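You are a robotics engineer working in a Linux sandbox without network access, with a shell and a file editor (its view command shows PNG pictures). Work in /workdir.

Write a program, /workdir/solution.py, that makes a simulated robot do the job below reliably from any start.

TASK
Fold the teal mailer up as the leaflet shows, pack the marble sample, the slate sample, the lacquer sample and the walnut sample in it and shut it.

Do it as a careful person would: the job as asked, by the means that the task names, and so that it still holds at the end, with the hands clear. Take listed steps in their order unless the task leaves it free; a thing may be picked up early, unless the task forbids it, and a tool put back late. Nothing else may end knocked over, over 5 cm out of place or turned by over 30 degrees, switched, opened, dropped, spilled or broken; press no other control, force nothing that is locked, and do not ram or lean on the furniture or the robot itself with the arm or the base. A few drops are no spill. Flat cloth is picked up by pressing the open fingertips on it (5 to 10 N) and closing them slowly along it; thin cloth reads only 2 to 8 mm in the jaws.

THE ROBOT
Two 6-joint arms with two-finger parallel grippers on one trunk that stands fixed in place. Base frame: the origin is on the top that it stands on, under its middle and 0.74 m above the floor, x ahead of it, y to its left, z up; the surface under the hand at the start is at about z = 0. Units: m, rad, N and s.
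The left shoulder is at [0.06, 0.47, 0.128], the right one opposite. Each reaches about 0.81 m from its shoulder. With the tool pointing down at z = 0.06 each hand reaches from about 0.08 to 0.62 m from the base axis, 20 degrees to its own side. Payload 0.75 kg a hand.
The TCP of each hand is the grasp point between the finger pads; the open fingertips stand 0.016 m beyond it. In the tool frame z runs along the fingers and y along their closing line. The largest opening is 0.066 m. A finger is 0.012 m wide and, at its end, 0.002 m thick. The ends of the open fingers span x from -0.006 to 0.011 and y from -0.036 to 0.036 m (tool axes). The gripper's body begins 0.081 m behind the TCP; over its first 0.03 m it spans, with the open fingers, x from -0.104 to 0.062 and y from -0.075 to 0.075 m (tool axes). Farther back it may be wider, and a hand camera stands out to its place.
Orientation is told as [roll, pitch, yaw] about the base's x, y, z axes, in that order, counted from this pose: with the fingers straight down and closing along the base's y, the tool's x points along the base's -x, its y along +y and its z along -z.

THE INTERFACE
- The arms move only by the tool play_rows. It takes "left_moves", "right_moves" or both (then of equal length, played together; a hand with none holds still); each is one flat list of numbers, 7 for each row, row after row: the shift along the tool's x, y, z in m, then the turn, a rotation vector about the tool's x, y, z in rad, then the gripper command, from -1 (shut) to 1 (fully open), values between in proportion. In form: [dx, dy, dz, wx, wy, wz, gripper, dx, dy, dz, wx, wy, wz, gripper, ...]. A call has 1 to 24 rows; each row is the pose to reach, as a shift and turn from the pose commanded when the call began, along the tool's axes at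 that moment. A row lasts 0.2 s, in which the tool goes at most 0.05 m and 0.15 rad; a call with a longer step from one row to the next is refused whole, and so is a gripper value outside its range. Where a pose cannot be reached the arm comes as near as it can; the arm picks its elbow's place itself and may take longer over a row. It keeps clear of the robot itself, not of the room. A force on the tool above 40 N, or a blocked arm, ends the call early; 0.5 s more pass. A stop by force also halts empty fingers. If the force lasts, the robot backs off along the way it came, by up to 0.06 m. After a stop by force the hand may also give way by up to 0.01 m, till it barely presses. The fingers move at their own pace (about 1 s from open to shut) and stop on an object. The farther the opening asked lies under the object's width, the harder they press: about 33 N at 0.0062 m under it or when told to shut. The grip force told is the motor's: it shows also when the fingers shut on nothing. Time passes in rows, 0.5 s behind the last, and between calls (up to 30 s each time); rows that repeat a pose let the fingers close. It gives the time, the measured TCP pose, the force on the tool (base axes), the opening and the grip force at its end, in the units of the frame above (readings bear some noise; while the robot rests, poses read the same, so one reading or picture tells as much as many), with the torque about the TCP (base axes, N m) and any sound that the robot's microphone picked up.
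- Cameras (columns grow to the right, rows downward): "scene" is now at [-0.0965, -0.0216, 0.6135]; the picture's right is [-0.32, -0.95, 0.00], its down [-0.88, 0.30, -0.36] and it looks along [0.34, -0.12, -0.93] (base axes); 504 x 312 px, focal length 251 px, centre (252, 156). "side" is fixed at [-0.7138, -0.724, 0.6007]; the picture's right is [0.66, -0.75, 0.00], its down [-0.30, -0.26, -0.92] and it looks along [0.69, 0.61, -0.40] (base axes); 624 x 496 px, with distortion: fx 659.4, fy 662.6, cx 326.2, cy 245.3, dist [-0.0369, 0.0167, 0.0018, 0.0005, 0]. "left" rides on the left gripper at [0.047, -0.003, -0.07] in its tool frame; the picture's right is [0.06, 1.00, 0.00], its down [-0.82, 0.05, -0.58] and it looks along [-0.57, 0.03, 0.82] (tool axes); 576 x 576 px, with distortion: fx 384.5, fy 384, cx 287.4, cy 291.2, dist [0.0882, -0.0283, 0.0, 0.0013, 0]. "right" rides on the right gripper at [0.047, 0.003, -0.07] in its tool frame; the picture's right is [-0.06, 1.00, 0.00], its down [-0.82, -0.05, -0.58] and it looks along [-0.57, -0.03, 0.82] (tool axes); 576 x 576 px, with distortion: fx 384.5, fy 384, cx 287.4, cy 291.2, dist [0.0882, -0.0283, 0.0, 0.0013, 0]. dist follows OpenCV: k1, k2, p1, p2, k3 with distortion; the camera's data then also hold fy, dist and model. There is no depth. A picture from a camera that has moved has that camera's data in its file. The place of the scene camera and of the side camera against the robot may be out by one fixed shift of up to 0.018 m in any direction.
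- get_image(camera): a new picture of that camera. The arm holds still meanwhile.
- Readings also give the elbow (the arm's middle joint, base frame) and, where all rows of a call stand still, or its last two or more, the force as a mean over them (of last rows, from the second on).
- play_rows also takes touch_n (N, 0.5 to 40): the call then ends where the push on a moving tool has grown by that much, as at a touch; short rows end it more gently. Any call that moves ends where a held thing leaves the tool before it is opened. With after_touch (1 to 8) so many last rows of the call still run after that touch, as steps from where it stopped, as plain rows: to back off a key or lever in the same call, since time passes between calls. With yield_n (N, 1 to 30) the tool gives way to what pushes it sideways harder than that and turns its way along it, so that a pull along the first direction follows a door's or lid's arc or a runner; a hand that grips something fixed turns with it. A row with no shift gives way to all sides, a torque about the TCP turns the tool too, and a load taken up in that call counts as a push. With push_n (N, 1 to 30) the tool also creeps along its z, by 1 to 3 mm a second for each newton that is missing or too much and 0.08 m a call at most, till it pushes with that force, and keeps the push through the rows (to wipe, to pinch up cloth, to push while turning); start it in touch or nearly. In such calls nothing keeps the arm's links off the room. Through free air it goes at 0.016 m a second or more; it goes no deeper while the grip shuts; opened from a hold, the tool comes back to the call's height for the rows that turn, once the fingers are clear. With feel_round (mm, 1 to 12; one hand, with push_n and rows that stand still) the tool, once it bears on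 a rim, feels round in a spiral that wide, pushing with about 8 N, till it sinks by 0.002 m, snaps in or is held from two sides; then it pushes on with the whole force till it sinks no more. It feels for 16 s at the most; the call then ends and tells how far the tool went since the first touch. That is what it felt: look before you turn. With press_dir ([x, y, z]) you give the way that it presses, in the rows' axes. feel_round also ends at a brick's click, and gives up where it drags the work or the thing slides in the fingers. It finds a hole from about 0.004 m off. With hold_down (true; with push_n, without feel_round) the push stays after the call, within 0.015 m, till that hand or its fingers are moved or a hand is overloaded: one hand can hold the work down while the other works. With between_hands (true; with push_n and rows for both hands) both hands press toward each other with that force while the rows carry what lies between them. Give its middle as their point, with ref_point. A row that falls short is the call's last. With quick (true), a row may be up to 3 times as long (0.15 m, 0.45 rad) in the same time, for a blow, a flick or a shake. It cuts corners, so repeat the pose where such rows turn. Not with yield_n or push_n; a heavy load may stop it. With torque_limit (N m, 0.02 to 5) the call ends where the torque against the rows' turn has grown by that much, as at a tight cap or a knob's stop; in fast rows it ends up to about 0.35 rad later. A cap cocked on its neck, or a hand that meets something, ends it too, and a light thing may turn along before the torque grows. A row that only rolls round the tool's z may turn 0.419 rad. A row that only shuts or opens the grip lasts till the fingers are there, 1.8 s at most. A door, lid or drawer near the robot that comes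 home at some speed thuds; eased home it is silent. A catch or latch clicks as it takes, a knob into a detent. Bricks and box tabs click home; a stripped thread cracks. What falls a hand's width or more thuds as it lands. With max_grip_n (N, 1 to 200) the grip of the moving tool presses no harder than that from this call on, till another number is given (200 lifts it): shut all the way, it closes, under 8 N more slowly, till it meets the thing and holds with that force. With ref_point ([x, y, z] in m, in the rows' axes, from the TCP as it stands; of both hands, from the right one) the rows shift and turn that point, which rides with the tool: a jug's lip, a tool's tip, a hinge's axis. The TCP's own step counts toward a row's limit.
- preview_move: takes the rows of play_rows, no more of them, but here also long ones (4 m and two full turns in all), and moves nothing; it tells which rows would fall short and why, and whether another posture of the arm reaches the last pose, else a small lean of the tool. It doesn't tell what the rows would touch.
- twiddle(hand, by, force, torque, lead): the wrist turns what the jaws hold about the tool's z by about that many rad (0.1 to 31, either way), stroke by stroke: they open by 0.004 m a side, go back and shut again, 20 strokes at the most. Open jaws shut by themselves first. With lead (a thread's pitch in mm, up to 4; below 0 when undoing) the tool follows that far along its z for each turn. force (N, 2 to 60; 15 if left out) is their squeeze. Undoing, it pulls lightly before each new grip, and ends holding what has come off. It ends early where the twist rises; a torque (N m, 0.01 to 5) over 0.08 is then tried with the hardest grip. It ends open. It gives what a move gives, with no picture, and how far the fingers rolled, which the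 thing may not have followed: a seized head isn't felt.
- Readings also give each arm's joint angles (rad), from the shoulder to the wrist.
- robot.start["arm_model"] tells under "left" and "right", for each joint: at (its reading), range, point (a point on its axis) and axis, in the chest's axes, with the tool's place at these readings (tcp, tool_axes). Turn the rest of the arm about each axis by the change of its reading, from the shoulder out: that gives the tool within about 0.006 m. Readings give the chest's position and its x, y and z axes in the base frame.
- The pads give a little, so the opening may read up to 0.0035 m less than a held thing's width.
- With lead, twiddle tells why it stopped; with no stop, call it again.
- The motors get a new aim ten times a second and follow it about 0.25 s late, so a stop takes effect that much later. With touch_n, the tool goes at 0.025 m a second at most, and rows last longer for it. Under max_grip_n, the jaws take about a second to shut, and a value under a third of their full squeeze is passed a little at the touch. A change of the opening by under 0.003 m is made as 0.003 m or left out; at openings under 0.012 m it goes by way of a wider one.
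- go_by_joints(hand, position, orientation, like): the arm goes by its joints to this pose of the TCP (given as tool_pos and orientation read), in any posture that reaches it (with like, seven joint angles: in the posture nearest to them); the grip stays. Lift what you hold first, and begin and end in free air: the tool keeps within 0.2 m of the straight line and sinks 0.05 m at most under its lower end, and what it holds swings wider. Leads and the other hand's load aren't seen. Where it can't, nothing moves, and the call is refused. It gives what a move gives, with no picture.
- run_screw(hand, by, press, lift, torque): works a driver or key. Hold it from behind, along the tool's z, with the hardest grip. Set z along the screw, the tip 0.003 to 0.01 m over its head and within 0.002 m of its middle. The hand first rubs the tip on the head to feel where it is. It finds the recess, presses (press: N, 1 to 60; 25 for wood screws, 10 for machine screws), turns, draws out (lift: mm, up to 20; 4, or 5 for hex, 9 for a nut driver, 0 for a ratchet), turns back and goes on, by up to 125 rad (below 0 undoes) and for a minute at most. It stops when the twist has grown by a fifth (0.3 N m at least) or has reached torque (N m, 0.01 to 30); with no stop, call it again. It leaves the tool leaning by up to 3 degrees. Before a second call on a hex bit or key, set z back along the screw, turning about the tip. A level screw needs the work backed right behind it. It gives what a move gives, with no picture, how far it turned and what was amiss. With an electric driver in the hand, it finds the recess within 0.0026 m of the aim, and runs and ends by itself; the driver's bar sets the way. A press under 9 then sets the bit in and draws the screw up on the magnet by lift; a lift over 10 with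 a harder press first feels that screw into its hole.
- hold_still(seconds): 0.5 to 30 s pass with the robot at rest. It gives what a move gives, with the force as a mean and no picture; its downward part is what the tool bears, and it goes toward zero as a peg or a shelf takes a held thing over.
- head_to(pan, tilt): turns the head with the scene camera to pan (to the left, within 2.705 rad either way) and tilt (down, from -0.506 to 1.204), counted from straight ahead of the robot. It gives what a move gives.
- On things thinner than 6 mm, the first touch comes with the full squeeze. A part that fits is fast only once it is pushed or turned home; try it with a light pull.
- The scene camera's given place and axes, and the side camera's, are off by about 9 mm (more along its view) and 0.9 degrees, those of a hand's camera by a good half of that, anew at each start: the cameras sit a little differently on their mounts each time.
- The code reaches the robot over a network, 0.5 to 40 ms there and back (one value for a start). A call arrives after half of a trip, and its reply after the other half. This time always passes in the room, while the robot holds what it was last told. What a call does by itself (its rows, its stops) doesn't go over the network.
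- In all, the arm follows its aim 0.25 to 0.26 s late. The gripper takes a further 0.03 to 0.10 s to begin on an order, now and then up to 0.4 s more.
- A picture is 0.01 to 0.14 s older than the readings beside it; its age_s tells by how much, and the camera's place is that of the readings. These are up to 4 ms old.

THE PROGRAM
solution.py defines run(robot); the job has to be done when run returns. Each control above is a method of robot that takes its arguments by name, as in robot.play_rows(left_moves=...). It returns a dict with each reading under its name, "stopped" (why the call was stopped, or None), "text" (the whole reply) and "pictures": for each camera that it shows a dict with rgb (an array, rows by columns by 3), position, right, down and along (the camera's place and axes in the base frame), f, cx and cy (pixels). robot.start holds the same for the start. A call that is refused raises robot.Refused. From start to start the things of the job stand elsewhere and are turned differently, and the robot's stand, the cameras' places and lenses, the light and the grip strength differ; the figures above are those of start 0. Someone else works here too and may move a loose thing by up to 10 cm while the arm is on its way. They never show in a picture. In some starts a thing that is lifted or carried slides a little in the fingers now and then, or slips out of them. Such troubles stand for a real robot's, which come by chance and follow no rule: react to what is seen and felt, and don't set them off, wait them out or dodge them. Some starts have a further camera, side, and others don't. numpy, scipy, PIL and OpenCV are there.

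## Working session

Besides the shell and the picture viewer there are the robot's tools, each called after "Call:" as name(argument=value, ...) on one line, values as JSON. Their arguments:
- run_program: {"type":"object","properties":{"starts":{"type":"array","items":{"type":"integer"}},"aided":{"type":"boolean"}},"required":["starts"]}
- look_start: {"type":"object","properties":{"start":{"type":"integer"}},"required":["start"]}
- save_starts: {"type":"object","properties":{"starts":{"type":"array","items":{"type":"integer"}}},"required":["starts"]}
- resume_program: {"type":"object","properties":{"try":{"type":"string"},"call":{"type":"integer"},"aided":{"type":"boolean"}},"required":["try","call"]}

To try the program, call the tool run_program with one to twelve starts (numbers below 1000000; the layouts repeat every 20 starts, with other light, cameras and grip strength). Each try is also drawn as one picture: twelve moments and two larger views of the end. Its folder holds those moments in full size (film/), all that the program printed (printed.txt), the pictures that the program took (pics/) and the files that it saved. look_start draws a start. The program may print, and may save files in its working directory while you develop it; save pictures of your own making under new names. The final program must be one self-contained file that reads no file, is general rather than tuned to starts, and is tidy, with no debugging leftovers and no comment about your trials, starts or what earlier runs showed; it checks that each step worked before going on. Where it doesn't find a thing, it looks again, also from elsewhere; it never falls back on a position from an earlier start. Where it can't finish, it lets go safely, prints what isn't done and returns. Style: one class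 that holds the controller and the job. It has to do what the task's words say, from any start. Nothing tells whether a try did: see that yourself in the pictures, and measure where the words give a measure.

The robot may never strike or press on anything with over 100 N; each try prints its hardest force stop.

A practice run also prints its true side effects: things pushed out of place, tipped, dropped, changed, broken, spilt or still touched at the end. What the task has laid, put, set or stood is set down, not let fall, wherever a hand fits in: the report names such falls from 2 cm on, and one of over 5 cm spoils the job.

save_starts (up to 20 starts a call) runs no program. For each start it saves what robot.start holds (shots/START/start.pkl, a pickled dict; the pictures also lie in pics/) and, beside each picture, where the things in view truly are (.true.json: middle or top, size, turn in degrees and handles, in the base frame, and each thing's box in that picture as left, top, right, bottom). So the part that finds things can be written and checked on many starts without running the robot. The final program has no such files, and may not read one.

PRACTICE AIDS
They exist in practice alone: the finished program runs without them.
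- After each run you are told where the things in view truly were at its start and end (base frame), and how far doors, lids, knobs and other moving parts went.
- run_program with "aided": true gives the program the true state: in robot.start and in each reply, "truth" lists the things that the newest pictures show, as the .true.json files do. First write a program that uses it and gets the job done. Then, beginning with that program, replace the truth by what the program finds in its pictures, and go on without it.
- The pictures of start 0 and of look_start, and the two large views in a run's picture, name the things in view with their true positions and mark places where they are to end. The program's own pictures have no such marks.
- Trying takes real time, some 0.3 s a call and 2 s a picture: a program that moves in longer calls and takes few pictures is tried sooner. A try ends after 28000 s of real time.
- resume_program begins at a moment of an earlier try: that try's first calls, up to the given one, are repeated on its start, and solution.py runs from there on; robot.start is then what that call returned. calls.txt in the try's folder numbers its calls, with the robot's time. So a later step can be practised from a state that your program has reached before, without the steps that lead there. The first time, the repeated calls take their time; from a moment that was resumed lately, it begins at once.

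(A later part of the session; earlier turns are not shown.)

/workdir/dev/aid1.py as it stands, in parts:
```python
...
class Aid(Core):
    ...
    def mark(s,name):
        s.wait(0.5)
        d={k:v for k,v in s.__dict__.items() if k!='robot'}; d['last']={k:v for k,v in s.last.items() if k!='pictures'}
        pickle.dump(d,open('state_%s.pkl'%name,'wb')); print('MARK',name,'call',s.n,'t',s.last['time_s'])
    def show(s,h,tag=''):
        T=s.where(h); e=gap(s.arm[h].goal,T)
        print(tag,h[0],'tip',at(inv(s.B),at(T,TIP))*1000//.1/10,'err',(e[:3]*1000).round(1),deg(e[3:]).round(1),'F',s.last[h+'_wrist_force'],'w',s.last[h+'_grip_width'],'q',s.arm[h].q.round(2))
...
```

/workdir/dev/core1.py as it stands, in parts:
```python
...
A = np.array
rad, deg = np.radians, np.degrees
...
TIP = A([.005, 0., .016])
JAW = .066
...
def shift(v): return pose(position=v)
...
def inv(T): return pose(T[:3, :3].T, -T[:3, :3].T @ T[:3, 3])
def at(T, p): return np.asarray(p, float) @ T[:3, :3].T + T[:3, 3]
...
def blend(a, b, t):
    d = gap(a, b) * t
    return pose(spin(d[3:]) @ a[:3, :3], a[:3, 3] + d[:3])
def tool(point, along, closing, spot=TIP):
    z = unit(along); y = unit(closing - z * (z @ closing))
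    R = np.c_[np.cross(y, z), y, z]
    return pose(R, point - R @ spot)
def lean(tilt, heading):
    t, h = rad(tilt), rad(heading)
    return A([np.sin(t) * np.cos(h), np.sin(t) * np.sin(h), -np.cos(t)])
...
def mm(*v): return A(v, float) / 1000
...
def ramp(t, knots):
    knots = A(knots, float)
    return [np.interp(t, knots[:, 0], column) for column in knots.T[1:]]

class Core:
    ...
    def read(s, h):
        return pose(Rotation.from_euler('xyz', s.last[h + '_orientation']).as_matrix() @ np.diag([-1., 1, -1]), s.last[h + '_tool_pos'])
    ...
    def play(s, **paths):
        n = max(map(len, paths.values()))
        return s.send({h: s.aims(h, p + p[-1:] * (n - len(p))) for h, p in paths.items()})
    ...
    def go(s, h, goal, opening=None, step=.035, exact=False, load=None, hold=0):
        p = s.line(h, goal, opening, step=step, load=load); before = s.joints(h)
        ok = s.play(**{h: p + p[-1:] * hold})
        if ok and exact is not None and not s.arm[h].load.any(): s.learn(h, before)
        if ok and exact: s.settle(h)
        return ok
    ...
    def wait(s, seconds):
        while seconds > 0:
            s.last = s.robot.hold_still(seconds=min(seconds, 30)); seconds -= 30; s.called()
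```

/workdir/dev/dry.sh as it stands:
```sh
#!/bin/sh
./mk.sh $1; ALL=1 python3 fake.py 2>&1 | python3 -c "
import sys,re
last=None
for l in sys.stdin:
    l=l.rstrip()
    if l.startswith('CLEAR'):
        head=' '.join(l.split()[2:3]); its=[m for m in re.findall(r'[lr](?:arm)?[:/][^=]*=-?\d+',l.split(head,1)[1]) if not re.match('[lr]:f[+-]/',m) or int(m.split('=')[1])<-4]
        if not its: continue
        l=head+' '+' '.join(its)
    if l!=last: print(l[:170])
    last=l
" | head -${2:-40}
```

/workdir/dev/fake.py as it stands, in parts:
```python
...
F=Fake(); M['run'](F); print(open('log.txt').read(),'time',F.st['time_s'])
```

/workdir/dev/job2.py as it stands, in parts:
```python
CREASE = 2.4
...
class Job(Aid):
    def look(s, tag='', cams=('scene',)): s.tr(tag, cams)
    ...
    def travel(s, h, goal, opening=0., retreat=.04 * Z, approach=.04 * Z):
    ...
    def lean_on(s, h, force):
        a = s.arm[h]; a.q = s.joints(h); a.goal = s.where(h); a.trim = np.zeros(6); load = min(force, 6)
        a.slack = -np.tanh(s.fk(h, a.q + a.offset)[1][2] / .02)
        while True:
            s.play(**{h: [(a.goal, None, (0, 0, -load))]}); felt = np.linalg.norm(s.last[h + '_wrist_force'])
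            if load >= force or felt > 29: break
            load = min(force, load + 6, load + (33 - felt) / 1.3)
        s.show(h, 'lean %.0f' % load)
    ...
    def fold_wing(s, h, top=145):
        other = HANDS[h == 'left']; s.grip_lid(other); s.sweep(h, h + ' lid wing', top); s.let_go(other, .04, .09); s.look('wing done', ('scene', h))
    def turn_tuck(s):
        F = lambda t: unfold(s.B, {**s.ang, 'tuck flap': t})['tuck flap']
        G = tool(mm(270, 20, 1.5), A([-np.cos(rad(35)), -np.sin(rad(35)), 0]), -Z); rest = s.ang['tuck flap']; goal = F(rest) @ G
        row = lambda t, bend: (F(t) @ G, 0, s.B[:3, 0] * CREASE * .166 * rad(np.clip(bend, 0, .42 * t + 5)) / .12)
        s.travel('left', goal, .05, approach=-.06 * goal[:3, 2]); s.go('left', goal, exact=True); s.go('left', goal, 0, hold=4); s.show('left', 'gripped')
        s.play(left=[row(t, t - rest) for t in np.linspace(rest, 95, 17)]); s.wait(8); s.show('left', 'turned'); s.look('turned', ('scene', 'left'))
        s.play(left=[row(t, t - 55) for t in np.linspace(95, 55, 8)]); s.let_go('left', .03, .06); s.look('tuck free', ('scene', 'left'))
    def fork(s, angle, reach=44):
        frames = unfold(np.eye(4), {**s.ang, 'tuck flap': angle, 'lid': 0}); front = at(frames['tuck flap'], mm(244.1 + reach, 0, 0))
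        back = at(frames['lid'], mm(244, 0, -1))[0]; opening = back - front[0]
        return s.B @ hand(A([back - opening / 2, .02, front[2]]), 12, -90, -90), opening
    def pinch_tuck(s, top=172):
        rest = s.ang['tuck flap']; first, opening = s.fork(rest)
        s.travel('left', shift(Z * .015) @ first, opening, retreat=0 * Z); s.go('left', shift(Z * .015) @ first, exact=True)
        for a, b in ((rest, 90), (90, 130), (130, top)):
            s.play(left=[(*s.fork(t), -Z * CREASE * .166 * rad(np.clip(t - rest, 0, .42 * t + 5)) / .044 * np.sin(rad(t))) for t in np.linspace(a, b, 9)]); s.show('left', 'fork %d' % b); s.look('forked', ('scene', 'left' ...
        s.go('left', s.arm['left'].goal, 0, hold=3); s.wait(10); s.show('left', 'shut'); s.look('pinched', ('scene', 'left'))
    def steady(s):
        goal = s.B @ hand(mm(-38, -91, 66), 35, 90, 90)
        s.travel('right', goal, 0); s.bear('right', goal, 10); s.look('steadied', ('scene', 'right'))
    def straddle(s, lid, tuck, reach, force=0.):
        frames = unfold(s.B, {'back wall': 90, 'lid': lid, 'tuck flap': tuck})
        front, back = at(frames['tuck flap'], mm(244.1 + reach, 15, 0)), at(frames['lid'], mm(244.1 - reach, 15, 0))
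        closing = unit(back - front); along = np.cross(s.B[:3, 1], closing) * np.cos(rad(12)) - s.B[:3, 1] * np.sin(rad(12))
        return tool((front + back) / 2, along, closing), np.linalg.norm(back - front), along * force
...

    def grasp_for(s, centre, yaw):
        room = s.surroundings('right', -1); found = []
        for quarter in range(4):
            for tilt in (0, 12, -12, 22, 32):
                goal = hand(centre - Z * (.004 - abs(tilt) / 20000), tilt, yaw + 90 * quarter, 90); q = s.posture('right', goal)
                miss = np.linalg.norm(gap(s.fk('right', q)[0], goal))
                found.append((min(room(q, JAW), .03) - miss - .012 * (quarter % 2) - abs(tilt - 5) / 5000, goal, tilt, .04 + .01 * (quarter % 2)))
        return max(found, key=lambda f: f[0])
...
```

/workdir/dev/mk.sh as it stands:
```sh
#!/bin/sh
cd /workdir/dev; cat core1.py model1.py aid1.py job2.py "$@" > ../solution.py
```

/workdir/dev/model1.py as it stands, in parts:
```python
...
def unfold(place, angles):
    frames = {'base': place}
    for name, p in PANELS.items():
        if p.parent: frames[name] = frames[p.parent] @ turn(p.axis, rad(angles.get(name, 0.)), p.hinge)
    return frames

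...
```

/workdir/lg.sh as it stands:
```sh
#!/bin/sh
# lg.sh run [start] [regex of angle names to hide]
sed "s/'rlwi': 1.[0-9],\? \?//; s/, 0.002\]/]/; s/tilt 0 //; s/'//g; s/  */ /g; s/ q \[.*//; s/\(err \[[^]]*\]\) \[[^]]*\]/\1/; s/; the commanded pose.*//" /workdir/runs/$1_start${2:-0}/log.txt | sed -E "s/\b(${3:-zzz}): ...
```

```bash
cd /workdir; ./lg.sh 059 0 'rfe|rbe|riwa|lfe|lbe|liwa|lowa|rowa|lwat|rwat'
```

```text
TR start t 599.0 [0.24, 0.071] 1.2 {llwi: -0.9, fwa: 90.2, }
marble score 0.028998268618022145 0 0.04
took r tip [-105.3 -299.7 10.5] err [-0.1 -0.4 0.5] F [-0.3, -0.8, 0.5] w 0.0492
above r tip [32.6 34.8 79.3] err [ 0.6 0.5 -0.2] F [0.6, 0.8, -4.6] w 0.0492
down r tip [32.1 33.4 18.7] err [ 0.2 -0.9 -0.6] F [0.6, 1.5, 1.2] w 0.0492
TR packed t 625.5 [0.24, 0.071] 0.9 {llwi: -0.9, tf: -0.8, bwa: 89.4, fwa: 90.2, }
 in box [33.9716 35.3276 11. ] -180.0 0
slate score 0.01659783006691015 12 0.05
took r tip [-190. -387.2 9.3] err [-0.3 -0.9 -1.3] F [0.9, -2.3, 1.6] w 0.0393
above r tip [ 26.3 -36.9 73.1] err [-0.5 -0.9 0.2] F [-0.5, 0.2, 1.8] w 0.039
down r tip [ 26.9 -36.9 12.9] err [-0. -0.9 -0.1] F [0.6, 0.7, 1.5] w 0.0393
TR packed t 652.9 [0.24, 0.071] 1.1 {llwi: -0.9, bwa: 89.4, }
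 in box [ 26.4279 -36.7171 11. ] -88.0 0
lacquer score 0.028998908031269793 0 0.04
took r tip [-182.8 -293.2 9.2] err [-0.3 -0.3 -0.8] F [-0.1, 4.1, 3.0] w 0.0489
above r tip [-21.5 34. 69.3] err [ 0.6 -0.3 -2.6] F [-0.6, -2.8, 0.6] w 0.0489
down r tip [-20.5 33.7 11.2] err [ 1.5 -0.6 -0.7] F [-0.6, 1.4, 1.8] w 0.0489
TR packed t 688.8 [0.24, 0.071] 0.9 {llwi: -0.9, fwa: 90.2, bwa: 89.4, tf: -0.8, }
 in box [-17.0379 35.1302 11. ] 1.0 0
walnut score 0.02659936947749736 22 0.04
took r tip [-110.3 -392.6 11.1] err [1.5 1. 0. ] F [-1.8, -2.4, 0.1] w 0.0489
above r tip [-21.7 -36.4 75.8] err [ 0.4 -0.4 0.9] F [0.5, 1.1, 2.0] w 0.0489
down r tip [-23.5 -35.7 15.4] err [-1.4 0.2 0.6] F [0.8, 0.4, 2.3] w 0.0489
TR packed t 720.6 [0.24, 0.071] 1.2 {llwi: -0.9, fwa: 90.2, }
 in box [-20.5558 -35.9011 11. ] 2.0 0
MARK packed call 614 t 721.6
```

```bash
cd /workdir/dev; python3 - <<'E'
s=open('job2.py').read()
i=s.index("    def straddle("); j=s.index("    def grasp_for")
s=s[:i]+'''    def shutter(s, lid, tuck, force):
        frames = unfold(np.eye(4), {'back wall': 90, 'lid': lid, 'tuck flap': tuck}); F = frames['tuck flap']
        point = at(frames['lid'], mm(214, 15, 0)); tilt = rad(ramp(lid, [(30, 0), (55, 22), (66, 22), (84, 0)])[0])
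        closing = A([np.cos(tilt), 0, np.sin(tilt)]); along = np.cross(Y, closing) * np.cos(rad(12)) - Y * np.sin(rad(12))
        guiding = (point - at(F, mm(250, 0, 0))) @ F[:3, 2] / (closing @ F[:3, 2])
        opening = ramp(lid, [(42, JAW), (54, guiding), (68, guiding), (78, JAW)])[0] if tuck else JAW
        return s.B @ tool(point, along, closing, TIP + Y * opening / 2), opening, s.B[:3, :3] @ frames['lid'][:3, 2] * force
    def shut_lid(s, tuck):
        first = s.shutter(0, 0, 0)[0]
        s.play(left=[(blend(s.arm['left'].goal, first, t), .008 + .058 * t, (0, 0, 0)) for t in np.linspace(0, 1, 8)]); s.look('open')
        marks = (0, 42, 54, 60, 66, 78, 91)
        for a, b in zip(marks, marks[1:]):
            s.play(left=[s.shutter(t, tuck, CREASE * .174 * rad(min(t, .42 * t + 5)) / .09) for t in np.linspace(a, b, 2 + (b - a) // 3)[1:]]); s.show('left', str(b)); s.look('shutting', ('scene', 'left'))
            if b == 42: s.go('right', s.arm['right'].goal @ shift(-Z * .08), load=(0, 0, 0))
        s.lean_on('left', 12); s.look('pressed', ('scene', 'left'))
        s.go('left', shift(Z * .08) @ s.arm['left'].goal, step=.008, load=(0, 0, 0)); s.look('shut', ('scene', 'left')); s.wait(10); s.look('shut', ('scene', 'left'))
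'''+s[j:]
open('job2.py','w').write(s)
E
cat > exp60.py <<'E'
def run(robot):
    s=Job(robot,('059_start0','packed')); s.look('start')
    s.fold_wing('left'); s.mark('wing')
    s.go('left',shift(mm(0,60,0))@s.arm['left'].goal); s.go('right',shift(mm(0,-150,0))@s.arm['right'].goal)
    s.fold_wing('right'); s.mark('wings')
    s.go('left',shift(mm(0,80,0))@s.arm['left'].goal)
    s.steady(); s.turn_tuck(); s.pinch_tuck(); s.mark('pinched')
    s.shut_lid(0); s.mark('shut')
FAKE={'rest left lid wing':{'left lid wing':86},'rest right lid wing':{'right lid wing':86},'turned':{'tuck flap':95},'tuck free':{'tuck flap':55},'forked':[{'tuck flap':90},{'tuck flap':130},{'tuck flap':172}],'open':{'tuck flap':104},'shutting':[{'lid':a} for a in (42, 54, 60, 66, 78, 90)],'down':{'lid':90}}
E
./dry.sh exp60.py 60 | tail -12
```

```text
route left cost 0.22 trials 6 rows 22 ends [0.03  0.027]
play<turn_tuck:511 l:f+/tuck flap=-9 l:f-/tuck flap=-9
route left cost 0.18 trials 8 rows 18 ends [0.023 0.03 ]
play<pinch_tuck:520 l:f-/tuck flap=-5
play<pinch_tuck:520 l:f-/tuck flap=-6
play<pinch_tuck:520 l:f-/tuck flap=-7
MARK pinched call 686 t 869.0000000000003
play<shut_lid:534 l:f-/tuck flap=-5
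play<shut_lid:537 l:f+/tuck flap=-7
play<shut_lid:537 l:f+/lid=-7 l:f+/tuck flap=-7
MARK shut call 699 t 897.0000000000006
 time 897.0000000000006
```

Call:
resume_program(try="059_start0", call=614, aided=true)

```text
start 0: the program ran to its end; ended at 933 s after 166 calls; force stops 1, the hardest at 40 N; side effects: none; picture: runs/060_start0/film.png
truly, at the start (base frame, m): teal mailer middle [0.125, 0.146, 0.002], turned -92.0 degrees; marble sample middle [0.141, -0.23, 0.014], turned 179.0 degrees; teal mailer inside top [0.129, 0.146, 0.003], turned -92.0 degrees; slate sample middle [0.056, -0.318, 0.014], turned 179.0 degrees; lacquer sample middle [0.063, -0.225, 0.014], turned 173.0 degrees; walnut sample middle [0.134, -0.324, 0.014], turned 173.0 degrees; fingertip towel middle [0.454, 0.679, 0.019], its own corners [[0.475, 0.755, 0.003], [0.546, 0.674, 0.003], [0.334, 0.617, 0.003], [0.465, 0.736, 0.029]], 33% lying open; teal mailer left lid wing middle [0.315, 0.249, 0.002], turned to 0.0 degrees (shut 90.0, open 0.0); blue pyjama top middle [0.324, -0.4, 0.029], its own corners (two of the hem, then the upper outer ends) [[0.372, -0.42, 0.002], [0.306, -0.414, 0.001], [0.238, -0.42, 0.001], [0.389, -0.362, 0.001]], the middle of its top edge [0.269, -0.385, 0.022], 20% lying open; fingertip towel middle [0.28, 0.71, 0.023], its own corners [[0.336, 0.695, 0.003], [0.292, 0.608, 0.003], [0.227, 0.621, 0.003], [0.358, 0.745, 0.003]], 27% lying open; teal mailer left back ear middle [0.222, 0.265, 0.002], turned to 0.0 degrees (shut 90.0, open 0.0); teal mailer left inner wall middle [0.133, 0.345, 0.002], turned to 0.0 degrees (shut 90.0, open 0.0); teal mailer left wall top middle [0.132, 0.311, 0.002], turned to 0.0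 degrees (shut 90.0, open 0.0); sample board middle [0.098, -0.274, 0.005], turned 176.0 degrees; teal mailer left outer wall middle [0.13, 0.276, 0.002], turned to 0.0 degrees (shut 90.0, open 0.0); teal mailer tuck flap middle [0.397, 0.135, 0.002], turned to -0.0 degrees (shut 90.0, open 0.0)
truly, at the end (base frame, m): teal mailer middle [0.23, 0.075, 0.002], turned -87.0 degrees; marble sample middle [0.264, 0.112, 0.011], turned -178.0 degrees; teal mailer inside top [0.234, 0.075, 0.003], turned -87.0 degrees; slate sample middle [0.263, 0.04, 0.011], turned -87.0 degrees; lacquer sample middle [0.213, 0.11, 0.011], turned 2.0 degrees; walnut sample middle [0.213, 0.038, 0.011], turned 4.0 degrees; teal mailer tuck flap middle [0.195, 0.073, 0.134], turned to 99.2 degrees (shut 90.0, open 0.0); teal mailer right lid wing middle [0.238, -0.013, 0.095], turned to 87.5 degrees (shut 90.0, open 0.0); teal mailer right wall top middle [0.235, -0.02, 0.065], turned to 81.1 degrees (shut 90.0, open 0.0); teal mailer lid middle [0.252, 0.076, 0.11], turned to 39.7 degrees (shut 90.0, open 0.0); teal mailer right front ear middle [0.201, -0.022, 0.032], turned to 89.5 degrees (shut 90.0, open 0.0); teal mailer right outer wall middle [0.235, -0.024, 0.033], turned to 89.6 degrees (shut 90.0, open 0.0); teal mailer right inner wall middle [0.235, -0.016, 0.035], turned to 98.2 degrees (shut 90.0, open 0.0); teal mailer left lid wing middle [0.229, 0.163, 0.095], turned to 87.5 degrees (shut 90.0, open 0.0); teal mailer left wall top middle [0.226, 0.17, 0.065], turned to 81.1 degrees (shut 90.0, open 0.0); teal mailer front wall middle [0.169, 0.072, 0.033], turned to 89.3 degrees (shut 90.0, open 0.0)
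truly, parts that move: teal mailer left lid wing turns from 90 (shut) to 0 (open) degrees: 0 at the start, -0.9 to 156.4 on the way, 87.5 at the end; teal mailer left back ear turns from 90 (shut) to 0 (open) degrees: 0 at the start, 0 to 89.6 on the way, 89.6 at the end; teal mailer left inner wall turns from 90 (shut) to 0 (open) degrees: 0 at the start, 0 to 98.6 on the way, 98.3 at the end; teal mailer left wall top turns from 90 (shut) to 0 (open) degrees: 0 at the start, 0 to 81.1 on the way, 81.1 at the end; teal mailer left outer wall turns from 90 (shut) to 0 (open) degrees: 0 at the start, 0 to 89.6 on the way, 89.6 at the end; teal mailer tuck flap turns from 90 (shut) to 0 (open) degrees: -0 at the start, -0.8 to 172 on the way, 99.2 at the end; teal mailer right wall top turns from 90 (shut) to 0 (open) degrees: 80.7 at the start, 80.7 to 81.1 on the way, 81.1 at the end; teal mailer right front ear turns from 90 (shut) to 0 (open) degrees: 89.6 at the start, 89.5 to 90 on the way, 89.5 at the end
```

```bash
cd /workdir; ./lg.sh 060 0 'rfe|rbe|riwa|lfe|lbe|liwa|lowa|rowa|lwat|rwat' | tail -36
```

```text
TR wing done t 831.6 [0.242, 0.072] 0.6 {tf: -0.6, rlwi: 83.8, llwi: 83.7, bwa: 89.9, fwa: 90.2, }
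MARK wings call 699 t 832.6
lean 10 r tip [-41.2 -93. 66.6] err [-0. -0.4 -0.1] F [1.0, 0.4, 13.3] w 0.0
TR steadied t 842.5 [0.242, 0.073] 0.6 {rlwi: 83.8, fwa: 90.2, tf: -0.6, bwa: 89.9, llwi: 83.6, }
gripped l tip [ 63.5 19.8 209.9] err [ 0.3 -0.2 0. ] F [1.6, -0.8, 0.5] w 0.0018
turned l tip [ 35.5 18.7 182.1] err [-1.2 -1.2 0.2] F [-1.8, -4.0, 3.5] w 0.0018
TR turned t 868.5 [0.242, 0.073] 0.5 {tf: 94.0, llwi: 83.6, rlwi: 83.8, fwa: 90.1, }
TR tuck free t 873.8 [0.242, 0.073] 0.6 {tf: 54.8, rlwi: 83.8, fwa: 90.1, llwi: 83.6, l: 0.9, bwa: 89.4, }
fork 90 l tip [ 40.3 20.3 184.9] err [-2.3 0.2 -1.1] F [1.0, -3.7, 3.3] w 0.0444
TR forked t 885.5 [0.242, 0.073] 0.7 {tf: 89.5, l: 2.7, rlwi: 83.8, llwi: 83.6, fwa: 90.1, bwa: 89.6}
fork 130 l tip [ 42.5 20.9 150.9] err [-3.9 0.5 -6.3] F [-0.5, -0.7, 4.5] w 0.0381
TR forked t 888.0 [0.242, 0.073] 0.8 {tf: 133.7, l: 1.2, llwi: 83.6, rlwi: 83.7, fwa: 90.1, }
fork 172 l tip [ 57.9 21.3 138. ] err [-2. 1.1 -2.7] F [-4.4, 6.4, 1.2] w 0.0105
TR forked t 890.4 [0.242, 0.073] 0.6 {tf: 170.6, l: -0.7, llwi: 83.6, rlwi: 83.7, fwa: 90.1, bwa: 90.0}
shut l tip [ 58.7 20.7 137.7] err [-1. 0.2 -3. ] F [-3.3, 4.2, 0.4] w 0.0081
TR pinched t 902.5 [0.243, 0.072] 0.4 {tf: 172.0, llwi: 83.6, rlwi: 83.7, fwa: 90.1, bwa: 89.7}
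MARK pinched call 748 t 903.5
TR open t 905.6 [0.243, 0.072] 0.3 {tf: 104.3, llwi: 83.6, rlwi: 83.7, fwa: 90.1, }
42 l tip [-31.3 15. 126.1] err [-1.4 0. 0.2] F [3.5, -4.9, 3.5] w 0.066
TR shutting t 909.3 [0.241, 0.073] 1.3 {tf: 103.9, rlwi: 87.4, l: 39.3, llwi: 87.4, fwa: 90.1, }
54 l tip [-43.8 15.2 106.7] err [-2.8 0.3 0.4] F [2.0, -2.6, 5.3] w 0.066
TR shutting t 911.9 [0.236, 0.074] 2.2 {tf: 103.7, l: 51.3, fwa: 90.1, llwi: 88.1, rlwi: 88.1, }
60 l tip [-48.8 15.7 97.8] err [-2.9 0.6 -0.4] F [1.5, -0.9, 4.5] w 0.066
TR shutting t 913.1 [0.232, 0.075] 2.6 {tf: 103.6, l: 58.1, fwa: 90.1, llwi: 88.3, rlwi: 88.3, }
66 l tip [-48.4 15.7 93.4] err [1.8 0.8 3.5] F [2.5, -0.6, 11.6] w 0.066
TR shutting t 914.2 [0.232, 0.075] 2.6 {tf: 103.5, l: 61.4, fwa: 90.0, llwi: 88.4, rlwi: 88.4, }
78 l tip [-47.6 12.7 98.4] err [10.4 -1.3 17.9] F [-1.4, 13.3, 23.8] w 0.066
TR shutting t 915.8 [0.232, 0.075] 2.6 {tf: 99.3, l: 62.0, fwa: 86.5, llwi: 88.4, rlwi: 88.4, }
 TEXT stopped in row 5 (left hand): the force on the tool passed its limit at 40 N (the readings are from after the stop)
91 l tip [-43.3 10. 101.3] err [0. 0. 0.] F [-1.1, 3.7, 5.0] w 0.066
TR shutting t 917.4 [0.232, 0.075] 2.5 {tf: 97.2, l: 64.6, fwa: 87.5, llwi: 88.4, rlwi: 88.4, }
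lean 12 l tip [-43.3 10.3 101.2] err [-0.3 0. -0.1] F [0.8, -0.3, 14.8] w 0.066
TR pressed t 918.9 [0.232, 0.075] 2.5 {tf: 97.9, l: 64.2, fwa: 87.8, llwi: 88.4, rlwi: 88.4, }
TR shut t 921.7 [0.23, 0.075] 2.9 {tf: 99.2, rlwi: 87.5, l: 39.7, llwi: 87.5, fwa: 89.3}
TR shut t 932.2 [0.23, 0.075] 2.9 {tf: 99.2, rlwi: 87.5, l: 39.7, llwi: 87.5, fwa: 89.3}
MARK shut call 780 t 933.2
```

```bash
cd /workdir/dev; python3 - <<'E'
s=open('job2.py').read()
s=s.replace("opening, s.B[:3, :3] @ frames['lid'][:3, 2] * force","opening, s.B[:3, :3] @ lean(max(0, 62 - lid), 180) * force")
s=s.replace("[(42, JAW), (54, guiding), (68, guiding), (78, JAW)]","[(30, JAW), (48, guiding), (68, guiding), (78, JAW)]").replace("[(30, 0), (55, 22), (66, 22), (84, 0)]","[(20, 0), (50, 22), (66, 22), (84, 0)]")
s=s.replace("marks = (0, 42, 54, 60, 66, 78, 91)","marks = (0, 45, 54, 60, 66, 78, 91)").replace("if b == 42:","if b == 45:")
open('job2.py','w').write(s)
E
cat > exp61.py <<'E'
def run(robot):
    s=Job(robot,('060_start0','pinched')); s.look('start')
    s.shut_lid(113); s.mark('shut')
E
./mk.sh exp61.py
```

```text
(no output)
```

Call:
resume_program(try="060_start0", call=748, aided=true)

```text
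start 0: the program ran to its end; ended at 934 s after 33 calls; force stops 0; side effects: none; picture: runs/061_start0/film.png
truly, at the start (base frame, m): teal mailer middle [0.125, 0.146, 0.002], turned -92.0 degrees; marble sample middle [0.141, -0.23, 0.014], turned 179.0 degrees; teal mailer inside top [0.129, 0.146, 0.003], turned -92.0 degrees; slate sample middle [0.056, -0.318, 0.014], turned 179.0 degrees; lacquer sample middle [0.063, -0.225, 0.014], turned 173.0 degrees; walnut sample middle [0.134, -0.324, 0.014], turned 173.0 degrees; fingertip towel middle [0.454, 0.679, 0.019], its own corners [[0.475, 0.755, 0.003], [0.546, 0.674, 0.003], [0.334, 0.617, 0.003], [0.465, 0.736, 0.029]], 33% lying open; teal mailer left lid wing middle [0.315, 0.249, 0.002], turned to 0.0 degrees (shut 90.0, open 0.0); blue pyjama top middle [0.324, -0.4, 0.029], its own corners (two of the hem, then the upper outer ends) [[0.372, -0.42, 0.002], [0.306, -0.414, 0.001], [0.238, -0.42, 0.001], [0.389, -0.362, 0.001]], the middle of its top edge [0.269, -0.385, 0.022], 20% lying open; fingertip towel middle [0.28, 0.71, 0.023], its own corners [[0.336, 0.695, 0.003], [0.292, 0.608, 0.003], [0.227, 0.621, 0.003], [0.358, 0.745, 0.003]], 27% lying open; teal mailer left back ear middle [0.222, 0.265, 0.002], turned to 0.0 degrees (shut 90.0, open 0.0); teal mailer left inner wall middle [0.133, 0.345, 0.002], turned to 0.0 degrees (shut 90.0, open 0.0); teal mailer left wall top middle [0.132, 0.311, 0.002], turned to 0.0 degrees (shut 90.0, open 0.0); sample board middle [0.098, -0.274, 0.005], turned 176.0 degrees; teal mailer left outer wall middle [0.13, 0.276, 0.002], turned to 0.0 degrees (shut 90.0, open 0.0); teal mailer tuck flap middle [0.397, 0.135,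 0.002], turned to -0.0 degrees (shut 90.0, open 0.0)
truly, at the end (base frame, m): teal mailer middle [0.233, 0.076, 0.002], turned -88.0 degrees; marble sample middle [0.266, 0.113, 0.011], turned -179.0 degrees; slate sample middle [0.264, 0.04, 0.011], turned -87.0 degrees; lacquer sample middle [0.214, 0.11, 0.011], turned 2.0 degrees; walnut sample middle [0.214, 0.039, 0.011], turned 4.0 degrees; teal mailer tuck flap middle [0.184, 0.073, 0.102], turned to 103.6 degrees (shut 90.0, open 0.0); teal mailer lid middle [0.243, 0.076, 0.097], turned to 56.1 degrees (shut 90.0, open 0.0); teal mailer right lid wing middle [0.233, -0.012, 0.078], turned to 88.2 degrees (shut 90.0, open 0.0); teal mailer right wall top middle [0.237, -0.019, 0.065], turned to 80.8 degrees (shut 90.0, open 0.0); teal mailer left lid wing middle [0.226, 0.163, 0.078], turned to 88.2 degrees (shut 90.0, open 0.0); teal mailer right front ear middle [0.203, -0.021, 0.032], turned to 89.6 degrees (shut 90.0, open 0.0); teal mailer front wall middle [0.172, 0.073, 0.033], turned to 89.5 degrees (shut 90.0, open 0.0); teal mailer right outer wall middle [0.238, -0.023, 0.033], turned to 89.6 degrees (shut 90.0, open 0.0); teal mailer right inner wall middle [0.237, -0.016, 0.035], turned to 98.4 degrees (shut 90.0, open 0.0); teal mailer left wall top middle [0.229, 0.171, 0.065], turned to 80.8 degrees (shut 90.0, open 0.0); teal mailer left inner wall middle [0.229, 0.167, 0.035], turned to 98.4 degrees (shut 90.0, open 0.0)
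truly, parts that move: teal mailer left lid wing turns from 90 (shut) to 0 (open) degrees: 0 at the start, -0.9 to 156.4 on the way, 88.2 at the end; teal mailer left back ear turns from 90 (shut) to 0 (open) degrees: 0 at the start, 0 to 0 on the way, 0 at the end; teal mailer left inner wall turns from 90 (shut) to 0 (open) degrees: 0 at the start, 0 to 98.6 on the way, 98.4 at the end; teal mailer left wall top turns from 90 (shut) to 0 (open) degrees: 0 at the start, 0 to 80.8 on the way, 80.8 at the end; teal mailer left outer wall turns from 90 (shut) to 0 (open) degrees: 0 at the start, 0 to 89.6 on the way, 89.6 at the end; teal mailer tuck flap turns from 90 (shut) to 0 (open) degrees: -0 at the start, -0.8 to 172 on the way, 103.6 at the end; teal mailer right wall top turns from 90 (shut) to 0 (open) degrees: 80.7 at the start, 80.7 to 80.8 on the way, 80.8 at the end; teal mailer lid turns from 90 (shut) to 0 (open) degrees: 0 at the start, -0.9 to 91.5 on the way, 56.1 at the end
```

```bash
cd /workdir; ./lg.sh 061 0 'rfe|rbe|riwa|lfe|lbe|liwa|lowa|rowa|lwat|rwat' | tail -36
```

```text
TR start t 903.5 [0.243, 0.072] 0.4 {tf: 172.0, llwi: 83.6, rlwi: 83.7, fwa: 90.1, bwa: 89.7, }
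TR open t 905.6 [0.243, 0.072] 0.4 {tf: 104.3, llwi: 83.6, rlwi: 83.7, fwa: 90.1, bwa: 89.5}
45 l tip [-23.5 15.9 122. ] err [-2.1 0.9 0. ] F [3.7, -5.0, 2.4] w 0.0438
TR shutting t 909.9 [0.239, 0.074] 2.2 {tf: 113.1, rlwi: 87.7, l: 41.9, llwi: 87.7, fwa: 90.1, }
54 l tip [-28.1 15.8 113. ] err [-1.2 0.9 1.5] F [1.4, -1.7, 5.1] w 0.036
TR shutting t 912.4 [0.236, 0.075] 2.8 {tf: 119.0, l: 50.6, llwi: 88.1, rlwi: 88.1, fwa: 90.1, }
60 l tip [-32.1 15.6 104.1] err [-1.1 0.5 -0.1] F [1.5, -1.0, 4.4] w 0.0342
TR shutting t 913.5 [0.235, 0.075] 2.1 {tf: 117.6, l: 58.1, fwa: 90.1, llwi: 88.3, rlwi: 88.3, }
66 l tip [-35. 15.5 95.7] err [-0.5 0.5 -0.5] F [1.1, -2.1, 4.8] w 0.0309
TR shutting t 914.7 [0.234, 0.075] 2.3 {tf: 120.8, l: 64.7, fwa: 90.1, llwi: 88.5, rlwi: 88.5, }
78 l tip [-55.5 16.4 79.5] err [ 2.7 1.5 -0.9] F [-0.8, 4.9, 1.6] w 0.066
TR shutting t 916.3 [0.234, 0.076] 2.6 {tf: 103.3, l: 77.0, fwa: 90.1, llwi: 88.8, rlwi: 88.8, }
91 l tip [-59.2 15.8 63.3] err [ 1.6 0.9 -1.2] F [1.5, -1.1, 4.8] w 0.066
TR shutting t 917.8 [0.234, 0.076] 2.6 {fwa: 89.5, tf: 103.0, l: 90.9, llwi: 89.1, }
lean 12 l tip [-59.6 16.6 61.8] err [-0.5 0.7 -1.5] F [0.4, -2.6, 12.6] w 0.066
TR pressed t 919.3 [0.234, 0.076] 2.6 {fwa: 89.5, tf: 103.0, l: 91.5, llwi: 89.1, }
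TR shut t 922.0 [0.233, 0.076] 2.6 {tf: 103.6, l: 56.1, rlwi: 88.2, llwi: 88.2, fwa: 89.5, }
TR shut t 932.6 [0.233, 0.076] 2.6 {tf: 103.6, l: 56.1, rlwi: 88.2, llwi: 88.2, fwa: 89.5, }
MARK shut call 781 t 933.6
```

```bash
cd /workdir/dev; python3 - <<'E'
s=open('job2.py').read()
i=s.index("    def fork("); j=s.index("    def steady(")
s=s[:i]+s[j:]
i=s.index("    def shutter("); j=s.index("    def grasp_for")
s=s[:i]+'''    def astride(s, point, tilt, opening, finger):
        closing = A([np.cos(rad(tilt)), 0, np.sin(rad(tilt))]); along = np.cross(Y, closing) * np.cos(rad(12)) - Y * np.sin(rad(12))
        return s.B @ tool(point, along, closing, TIP + finger * Y * opening / 2)
    def fork(s, lid, tuck, tilt, reach, down):
        frames = unfold(np.eye(4), {'back wall': 90, 'lid': lid, 'tuck flap': tuck}); F = frames['lid']
        point = at(frames['tuck flap'], mm(244.1 + reach, 10, 0))
        opening = (at(F, mm(200, 0, 0)) - point) @ F[:3, 2] / (A([np.cos(rad(tilt)), 0, np.sin(rad(tilt))]) @ F[:3, 2])
        return s.astride(point, tilt, opening, -1), opening, -Z * down
    def shut_lid(s, top=112):
        rest = s.ang['tuck flap']; first, opening, _ = s.fork(0, rest, 0, 43, 0)
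        s.travel('left', shift(Z * .015) @ first, opening, retreat=0 * Z); s.go('left', shift(Z * .015) @ first, exact=True)
        way = A([(0, rest, 0, 43, 0), (0, 90, 0, 43, 5), (0, top, 0, 42, 5), (25, top, 0, 42, 4), (46, 112, 13, 40, 4), (56, 112, 20, 39, 4), (61, 112, 23, 38, 4), (67, 110, 26, 37, 4)])
        for a, b in zip(way, way[1:]):
            s.play(left=[s.fork(*(a + (b - a) * t)) for t in np.linspace(0, 1, 7)[1:]]); s.show('left', str(b)); s.look('shutting', ('scene', 'left'))
            if b[0] == 46: s.go('right', s.arm['right'].goal @ shift(-Z * .08), load=(0, 0, 0))
        a = s.arm['left']; opening = a.opening; lid = lambda t: unfold(np.eye(4), {'back wall': 90, 'lid': t})['lid']
        spot = at(inv(s.B @ lid(67)) @ a.goal, TIP + Y * opening / 2); rows = []
        for t in np.linspace(67, 92, 14):
            tilt, wide = ramp(t, [(67, 26, opening), (76, 0, JAW)])
            rows.append((s.astride(at(lid(t), spot), tilt, wide, 1), wide, -Z * 5))
        s.play(left=rows); s.show('left', 'down'); s.look('down', ('scene', 'left'))
        s.lean_on('left', 12); s.wait(8); s.look('pressed', ('scene', 'left'))
        s.go('left', shift(Z * .08) @ s.arm['left'].goal, step=.008, load=(0, 0, 0)); s.look('shut', ('scene', 'left')); s.wait(20); s.look('shut', ('scene', 'left'))
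'''+s[j:]
open('job2.py','w').write(s)
E
cat > exp62.py <<'E'
def run(robot):
    s=Job(robot,('060_start0','wings')); s.look('start')
    s.go('left',shift(mm(0,80,0))@s.arm['left'].goal)
    s.steady(); s.turn_tuck(); s.mark('turned')
    s.shut_lid(); s.mark('shut')
FAKE={'turned':{'tuck flap':95},'tuck free':{'tuck flap':55},'shutting':[{'lid':a,'tuck flap':112} for a in (0,0,25,46,56,61,67)],'down':{'lid':90}}
E
./dry.sh exp62.py 60 | tail -12
```

```text
route right cost 0.22 trials 0 rows 9 ends [0.027 0.025]
route left cost 0.22 trials 6 rows 22 ends [0.03  0.027]
play<turn_tuck:511 l:f+/tuck flap=-9 l:f-/tuck flap=-9
MARK turned call 718 t 867.6000000000001
route left cost 0.18 trials 8 rows 18 ends [0.023 0.03 ]
play<shut_lid:528 l:f+/tuck flap=-5
play<shut_lid:528 l:f+/lid=-8 l:f+/tuck flap=-8
play<shut_lid:535 l:f+/lid=-6
MARK shut call 737 t 924.7000000000005
 time 924.7000000000005
```

Call:
resume_program(try="060_start0", call=699, aided=true)

```text
start 0: the program ran to its end; ended at 936 s after 74 calls; force stops 0; side effects: none; picture: runs/062_start0/film.png
truly, at the start (base frame, m): teal mailer middle [0.125, 0.146, 0.002], turned -92.0 degrees; marble sample middle [0.141, -0.23, 0.014], turned 179.0 degrees; teal mailer inside top [0.129, 0.146, 0.003], turned -92.0 degrees; slate sample middle [0.056, -0.318, 0.014], turned 179.0 degrees; lacquer sample middle [0.063, -0.225, 0.014], turned 173.0 degrees; walnut sample middle [0.134, -0.324, 0.014], turned 173.0 degrees; fingertip towel middle [0.454, 0.679, 0.019], its own corners [[0.475, 0.755, 0.003], [0.546, 0.674, 0.003], [0.334, 0.617, 0.003], [0.465, 0.736, 0.029]], 33% lying open; teal mailer left lid wing middle [0.315, 0.249, 0.002], turned to 0.0 degrees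 (shut 90.0, open 0.0); blue pyjama top middle [0.324, -0.4, 0.029], its own corners (two of the hem, then the upper outer ends) [[0.372, -0.42, 0.002], [0.306, -0.414, 0.001], [0.238, -0.42, 0.001], [0.389, -0.362, 0.001]], the middle of its top edge [0.269, -0.385, 0.022], 20% lying open; fingertip towel middle [0.28, 0.71, 0.023], its own corners [[0.336, 0.695, 0.003], [0.292, 0.608, 0.003], [0.227, 0.621, 0.003], [0.358, 0.745, 0.003]], 27% lying open; teal mailer left back ear middle [0.222, 0.265, 0.002], turned to 0.0 degrees (shut 90.0, open 0.0); teal mailer left inner wall middle [0.133, 0.345, 0.002], turned to 0.0 degrees (shut 90.0, open 0.0); teal mailer left wall top middle [0.132, 0.311, 0.002], turned to 0.0 degrees (shut 90.0, open 0.0); sample board middle [0.098, -0.274, 0.005], turned 176.0 degrees; teal mailer left outer wall middle [0.13, 0.276, 0.002], turned to 0.0 degrees (shut 90.0, open 0.0); teal mailer tuck flap middle [0.397, 0.135, 0.002], turned to -0.0 degrees (shut 90.0, open 0.0)
truly, at the end (base frame, m): teal mailer middle [0.243, 0.073, 0.002], turned -90.0 degrees; marble sample middle [0.276, 0.109, 0.011], turned 179.0 degrees; slate sample middle [0.271, 0.037, 0.011], turned -89.0 degrees; teal mailer right wall top middle [0.243, -0.022, 0.065], turned to 80.8 degrees (shut 90.0, open 0.0); teal mailer lid middle [0.243, 0.073, 0.062], turned to 91.0 degrees (shut 90.0, open 0.0); teal mailer right front ear middle [0.209, -0.022, 0.032], turned to 89.5 degrees (shut 90.0, open 0.0); teal mailer right outer wall middle [0.243, -0.025, 0.033], turned to 89.6 degrees (shut 90.0, open 0.0); teal mailer right lid wing middle [0.244, -0.014, 0.039], turned to 89.1 degrees (shut 90.0, open 0.0); teal mailer front wall middle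 [0.181, 0.073, 0.033], turned to 89.2 degrees (shut 90.0, open 0.0); teal mailer tuck flap middle [0.184, 0.073, 0.032], turned to 88.6 degrees (shut 90.0, open 0.0); teal mailer right inner wall middle [0.243, -0.018, 0.035], turned to 98.4 degrees (shut 90.0, open 0.0); teal mailer left wall top middle [0.242, 0.168, 0.065], turned to 80.9 degrees (shut 90.0, open 0.0); teal mailer left lid wing middle [0.242, 0.161, 0.039], turned to 89.1 degrees (shut 90.0, open 0.0); teal mailer left inner wall middle [0.242, 0.165, 0.035], turned to 98.4 degrees (shut 90.0, open 0.0); teal mailer left outer wall middle [0.242, 0.172, 0.033], turned to 89.6 degrees (shut 90.0, open 0.0); teal mailer back wall middle [0.304, 0.074, 0.033], turned to 91.2 degrees (shut 90.0, open 0.0)
truly, parts that move: teal mailer left lid wing turns from 90 (shut) to 0 (open) degrees: 0 at the start, -0.9 to 156.4 on the way, 89.1 at the end; teal mailer left back ear turns from 90 (shut) to 0 (open) degrees: 0 at the start, 0 to 0 on the way, 0 at the end; teal mailer left inner wall turns from 90 (shut) to 0 (open) degrees: 0 at the start, 0 to 98.6 on the way, 98.4 at the end; teal mailer left wall top turns from 90 (shut) to 0 (open) degrees: 0 at the start, 0 to 80.9 on the way, 80.9 at the end; teal mailer left outer wall turns from 90 (shut) to 0 (open) degrees: 0 at the start, 0 to 89.6 on the way, 89.6 at the end; teal mailer tuck flap turns from 90 (shut) to 0 (open) degrees: -0 at the start, -0.8 to 113.1 on the way, 88.6 at the end; teal mailer right wall top turns from 90 (shut) to 0 (open) degrees: 80.7 at the start, 80.7 to 80.8 on the way, 80.8 at the end; teal mailer lid turns from 90 (shut) to 0 (open) degrees: 0 at the start, -1.2 to 91 on the way, 91 at the end
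```

```bash
cd /workdir; ./lg.sh 062 0 'rfe|rbe|riwa|lfe|lbe|liwa|lowa|rowa|lwat|rwat' | tail -36
```

```text
TR start t 832.6 [0.242, 0.072] 0.6 {tf: -0.6, rlwi: 83.8, llwi: 83.7, bwa: 89.9, fwa: 90.2, }
lean 10 r tip [-40.4 -92.8 66.5] err [ 0.1 -0.3 0. ] F [0.6, 0.3, 13.6] w 0.0
TR steadied t 842.5 [0.242, 0.073] 0.7 {rlwi: 83.8, fwa: 90.2, tf: -0.6, bwa: 89.9, llwi: 83.6, }
gripped l tip [ 63.9 19. 210. ] err [ 0.7 -0.8 0. ] F [3.3, -4.1, 0.7] w 0.0018
turned l tip [ 35.8 18.1 182.2] err [-0.9 -1.8 0.3] F [-0.8, -3.7, 3.0] w 0.0018
TR turned t 868.3 [0.242, 0.073] 0.6 {tf: 94.3, llwi: 83.6, rlwi: 83.8, fwa: 90.1, }
TR tuck free t 873.6 [0.242, 0.073] 0.7 {tf: 54.5, rlwi: 83.8, fwa: 90.1, llwi: 83.6, l: 0.6, bwa: 89.4, }
MARK turned call 731 t 874.7
[ 0. 90. 0. 43. 5.] l tip [ 38.5 10.7 185.6] err [-2.1 0.6 0.1] F [3.0, -6.1, 4.4] w 0.0435
TR shutting t 885.7 [0.242, 0.073] 0.9 {tf: 87.8, l: 3.2, rlwi: 83.7, llwi: 83.6, fwa: 90.1, bwa: 89.5}
[ 0. 112. 0. 42. 5.] l tip [ 39.5 10.9 169.8] err [-2.9 0.8 0.1] F [-0.2, -1.9, 5.8] w 0.0408
TR shutting t 887.9 [0.242, 0.073] 0.9 {tf: 111.0, l: 3.7, rlwi: 83.7, llwi: 83.6, fwa: 90.1, }
[ 25. 112. 0. 42. 4.] l tip [ 3.6 10.6 144.7] err [-0.4 0.6 1.6] F [3.6, -3.7, 5.8] w 0.0441
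TR shutting t 889.7 [0.242, 0.073] 0.9 {tf: 113.1, l: 22.7, rlwi: 83.7, llwi: 83.6, fwa: 90.1, }
[ 46. 112. 13. 40. 4.] l tip [-23.4 10.4 115.1] err [-5. 0.5 -1.1] F [1.2, -5.4, 5.0] w 0.0453
TR shutting t 891.9 [0.242, 0.073] 0.9 {tf: 109.0, rlwi: 88.0, l: 47.5, llwi: 88.0, fwa: 90.1, }
[ 56. 112. 20. 39. 4.] l tip [-30.8 10.5 102. ] err [-5.6 0.5 0.5] F [-0.7, -1.4, 6.3] w 0.0456
TR shutting t 894.8 [0.242, 0.073] 0.7 {tf: 107.3, l: 56.6, fwa: 90.1, llwi: 88.2, rlwi: 88.2, bwa: 91.2, }
[ 61. 112. 23. 38. 4.] l tip [-33.8 10.4 91.8] err [-6.1 0.4 -2.3] F [-1.1, -0.4, 6.5] w 0.0456
TR shutting t 896.6 [0.242, 0.073] 0.8 {tf: 106.6, l: 63.4, fwa: 90.1, llwi: 88.4, rlwi: 88.4, bwa: 91.2, }
[ 67. 110. 26. 37. 4.] l tip [-35.8 11. 83.2] err [-5.5 1. -1.8] F [-1.4, -1.0, 5.2] w 0.0468
TR shutting t 898.4 [0.243, 0.073] 0.4 {tf: 105.2, l: 68.8, fwa: 89.8, llwi: 88.6, rlwi: 88.6, bwa: 91.2, }
down l tip [-45.5 13.4 63.5] err [2.7 3. 0.3] F [1.0, 0.6, 12.4] w 0.0639
TR down t 901.7 [0.243, 0.073] 0.2 {l: 91.0, fwa: 89.2, tf: 88.6, llwi: 89.1, rlwi: 89.1, bwa: 91.2}
lean 12 l tip [-45.5 13.1 63.3] err [-0.2 0.2 -0.3] F [2.0, -3.9, 14.6] w 0.0639
TR pressed t 911.8 [0.243, 0.073] 0.4 {l: 91.0, fwa: 89.2, tf: 88.6, llwi: 89.1, rlwi: 89.1, bwa: 91.2}
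TR shut t 914.6 [0.243, 0.073] 0.2 {l: 91.0, fwa: 89.2, tf: 88.6, rlwi: 89.1, llwi: 89.1, }
TR shut t 935.1 [0.243, 0.073] 0.2 {l: 91.0, rlwi: 89.1, fwa: 89.2, tf: 88.6, llwi: 89.1, }
MARK shut call 773 t 936.1
```

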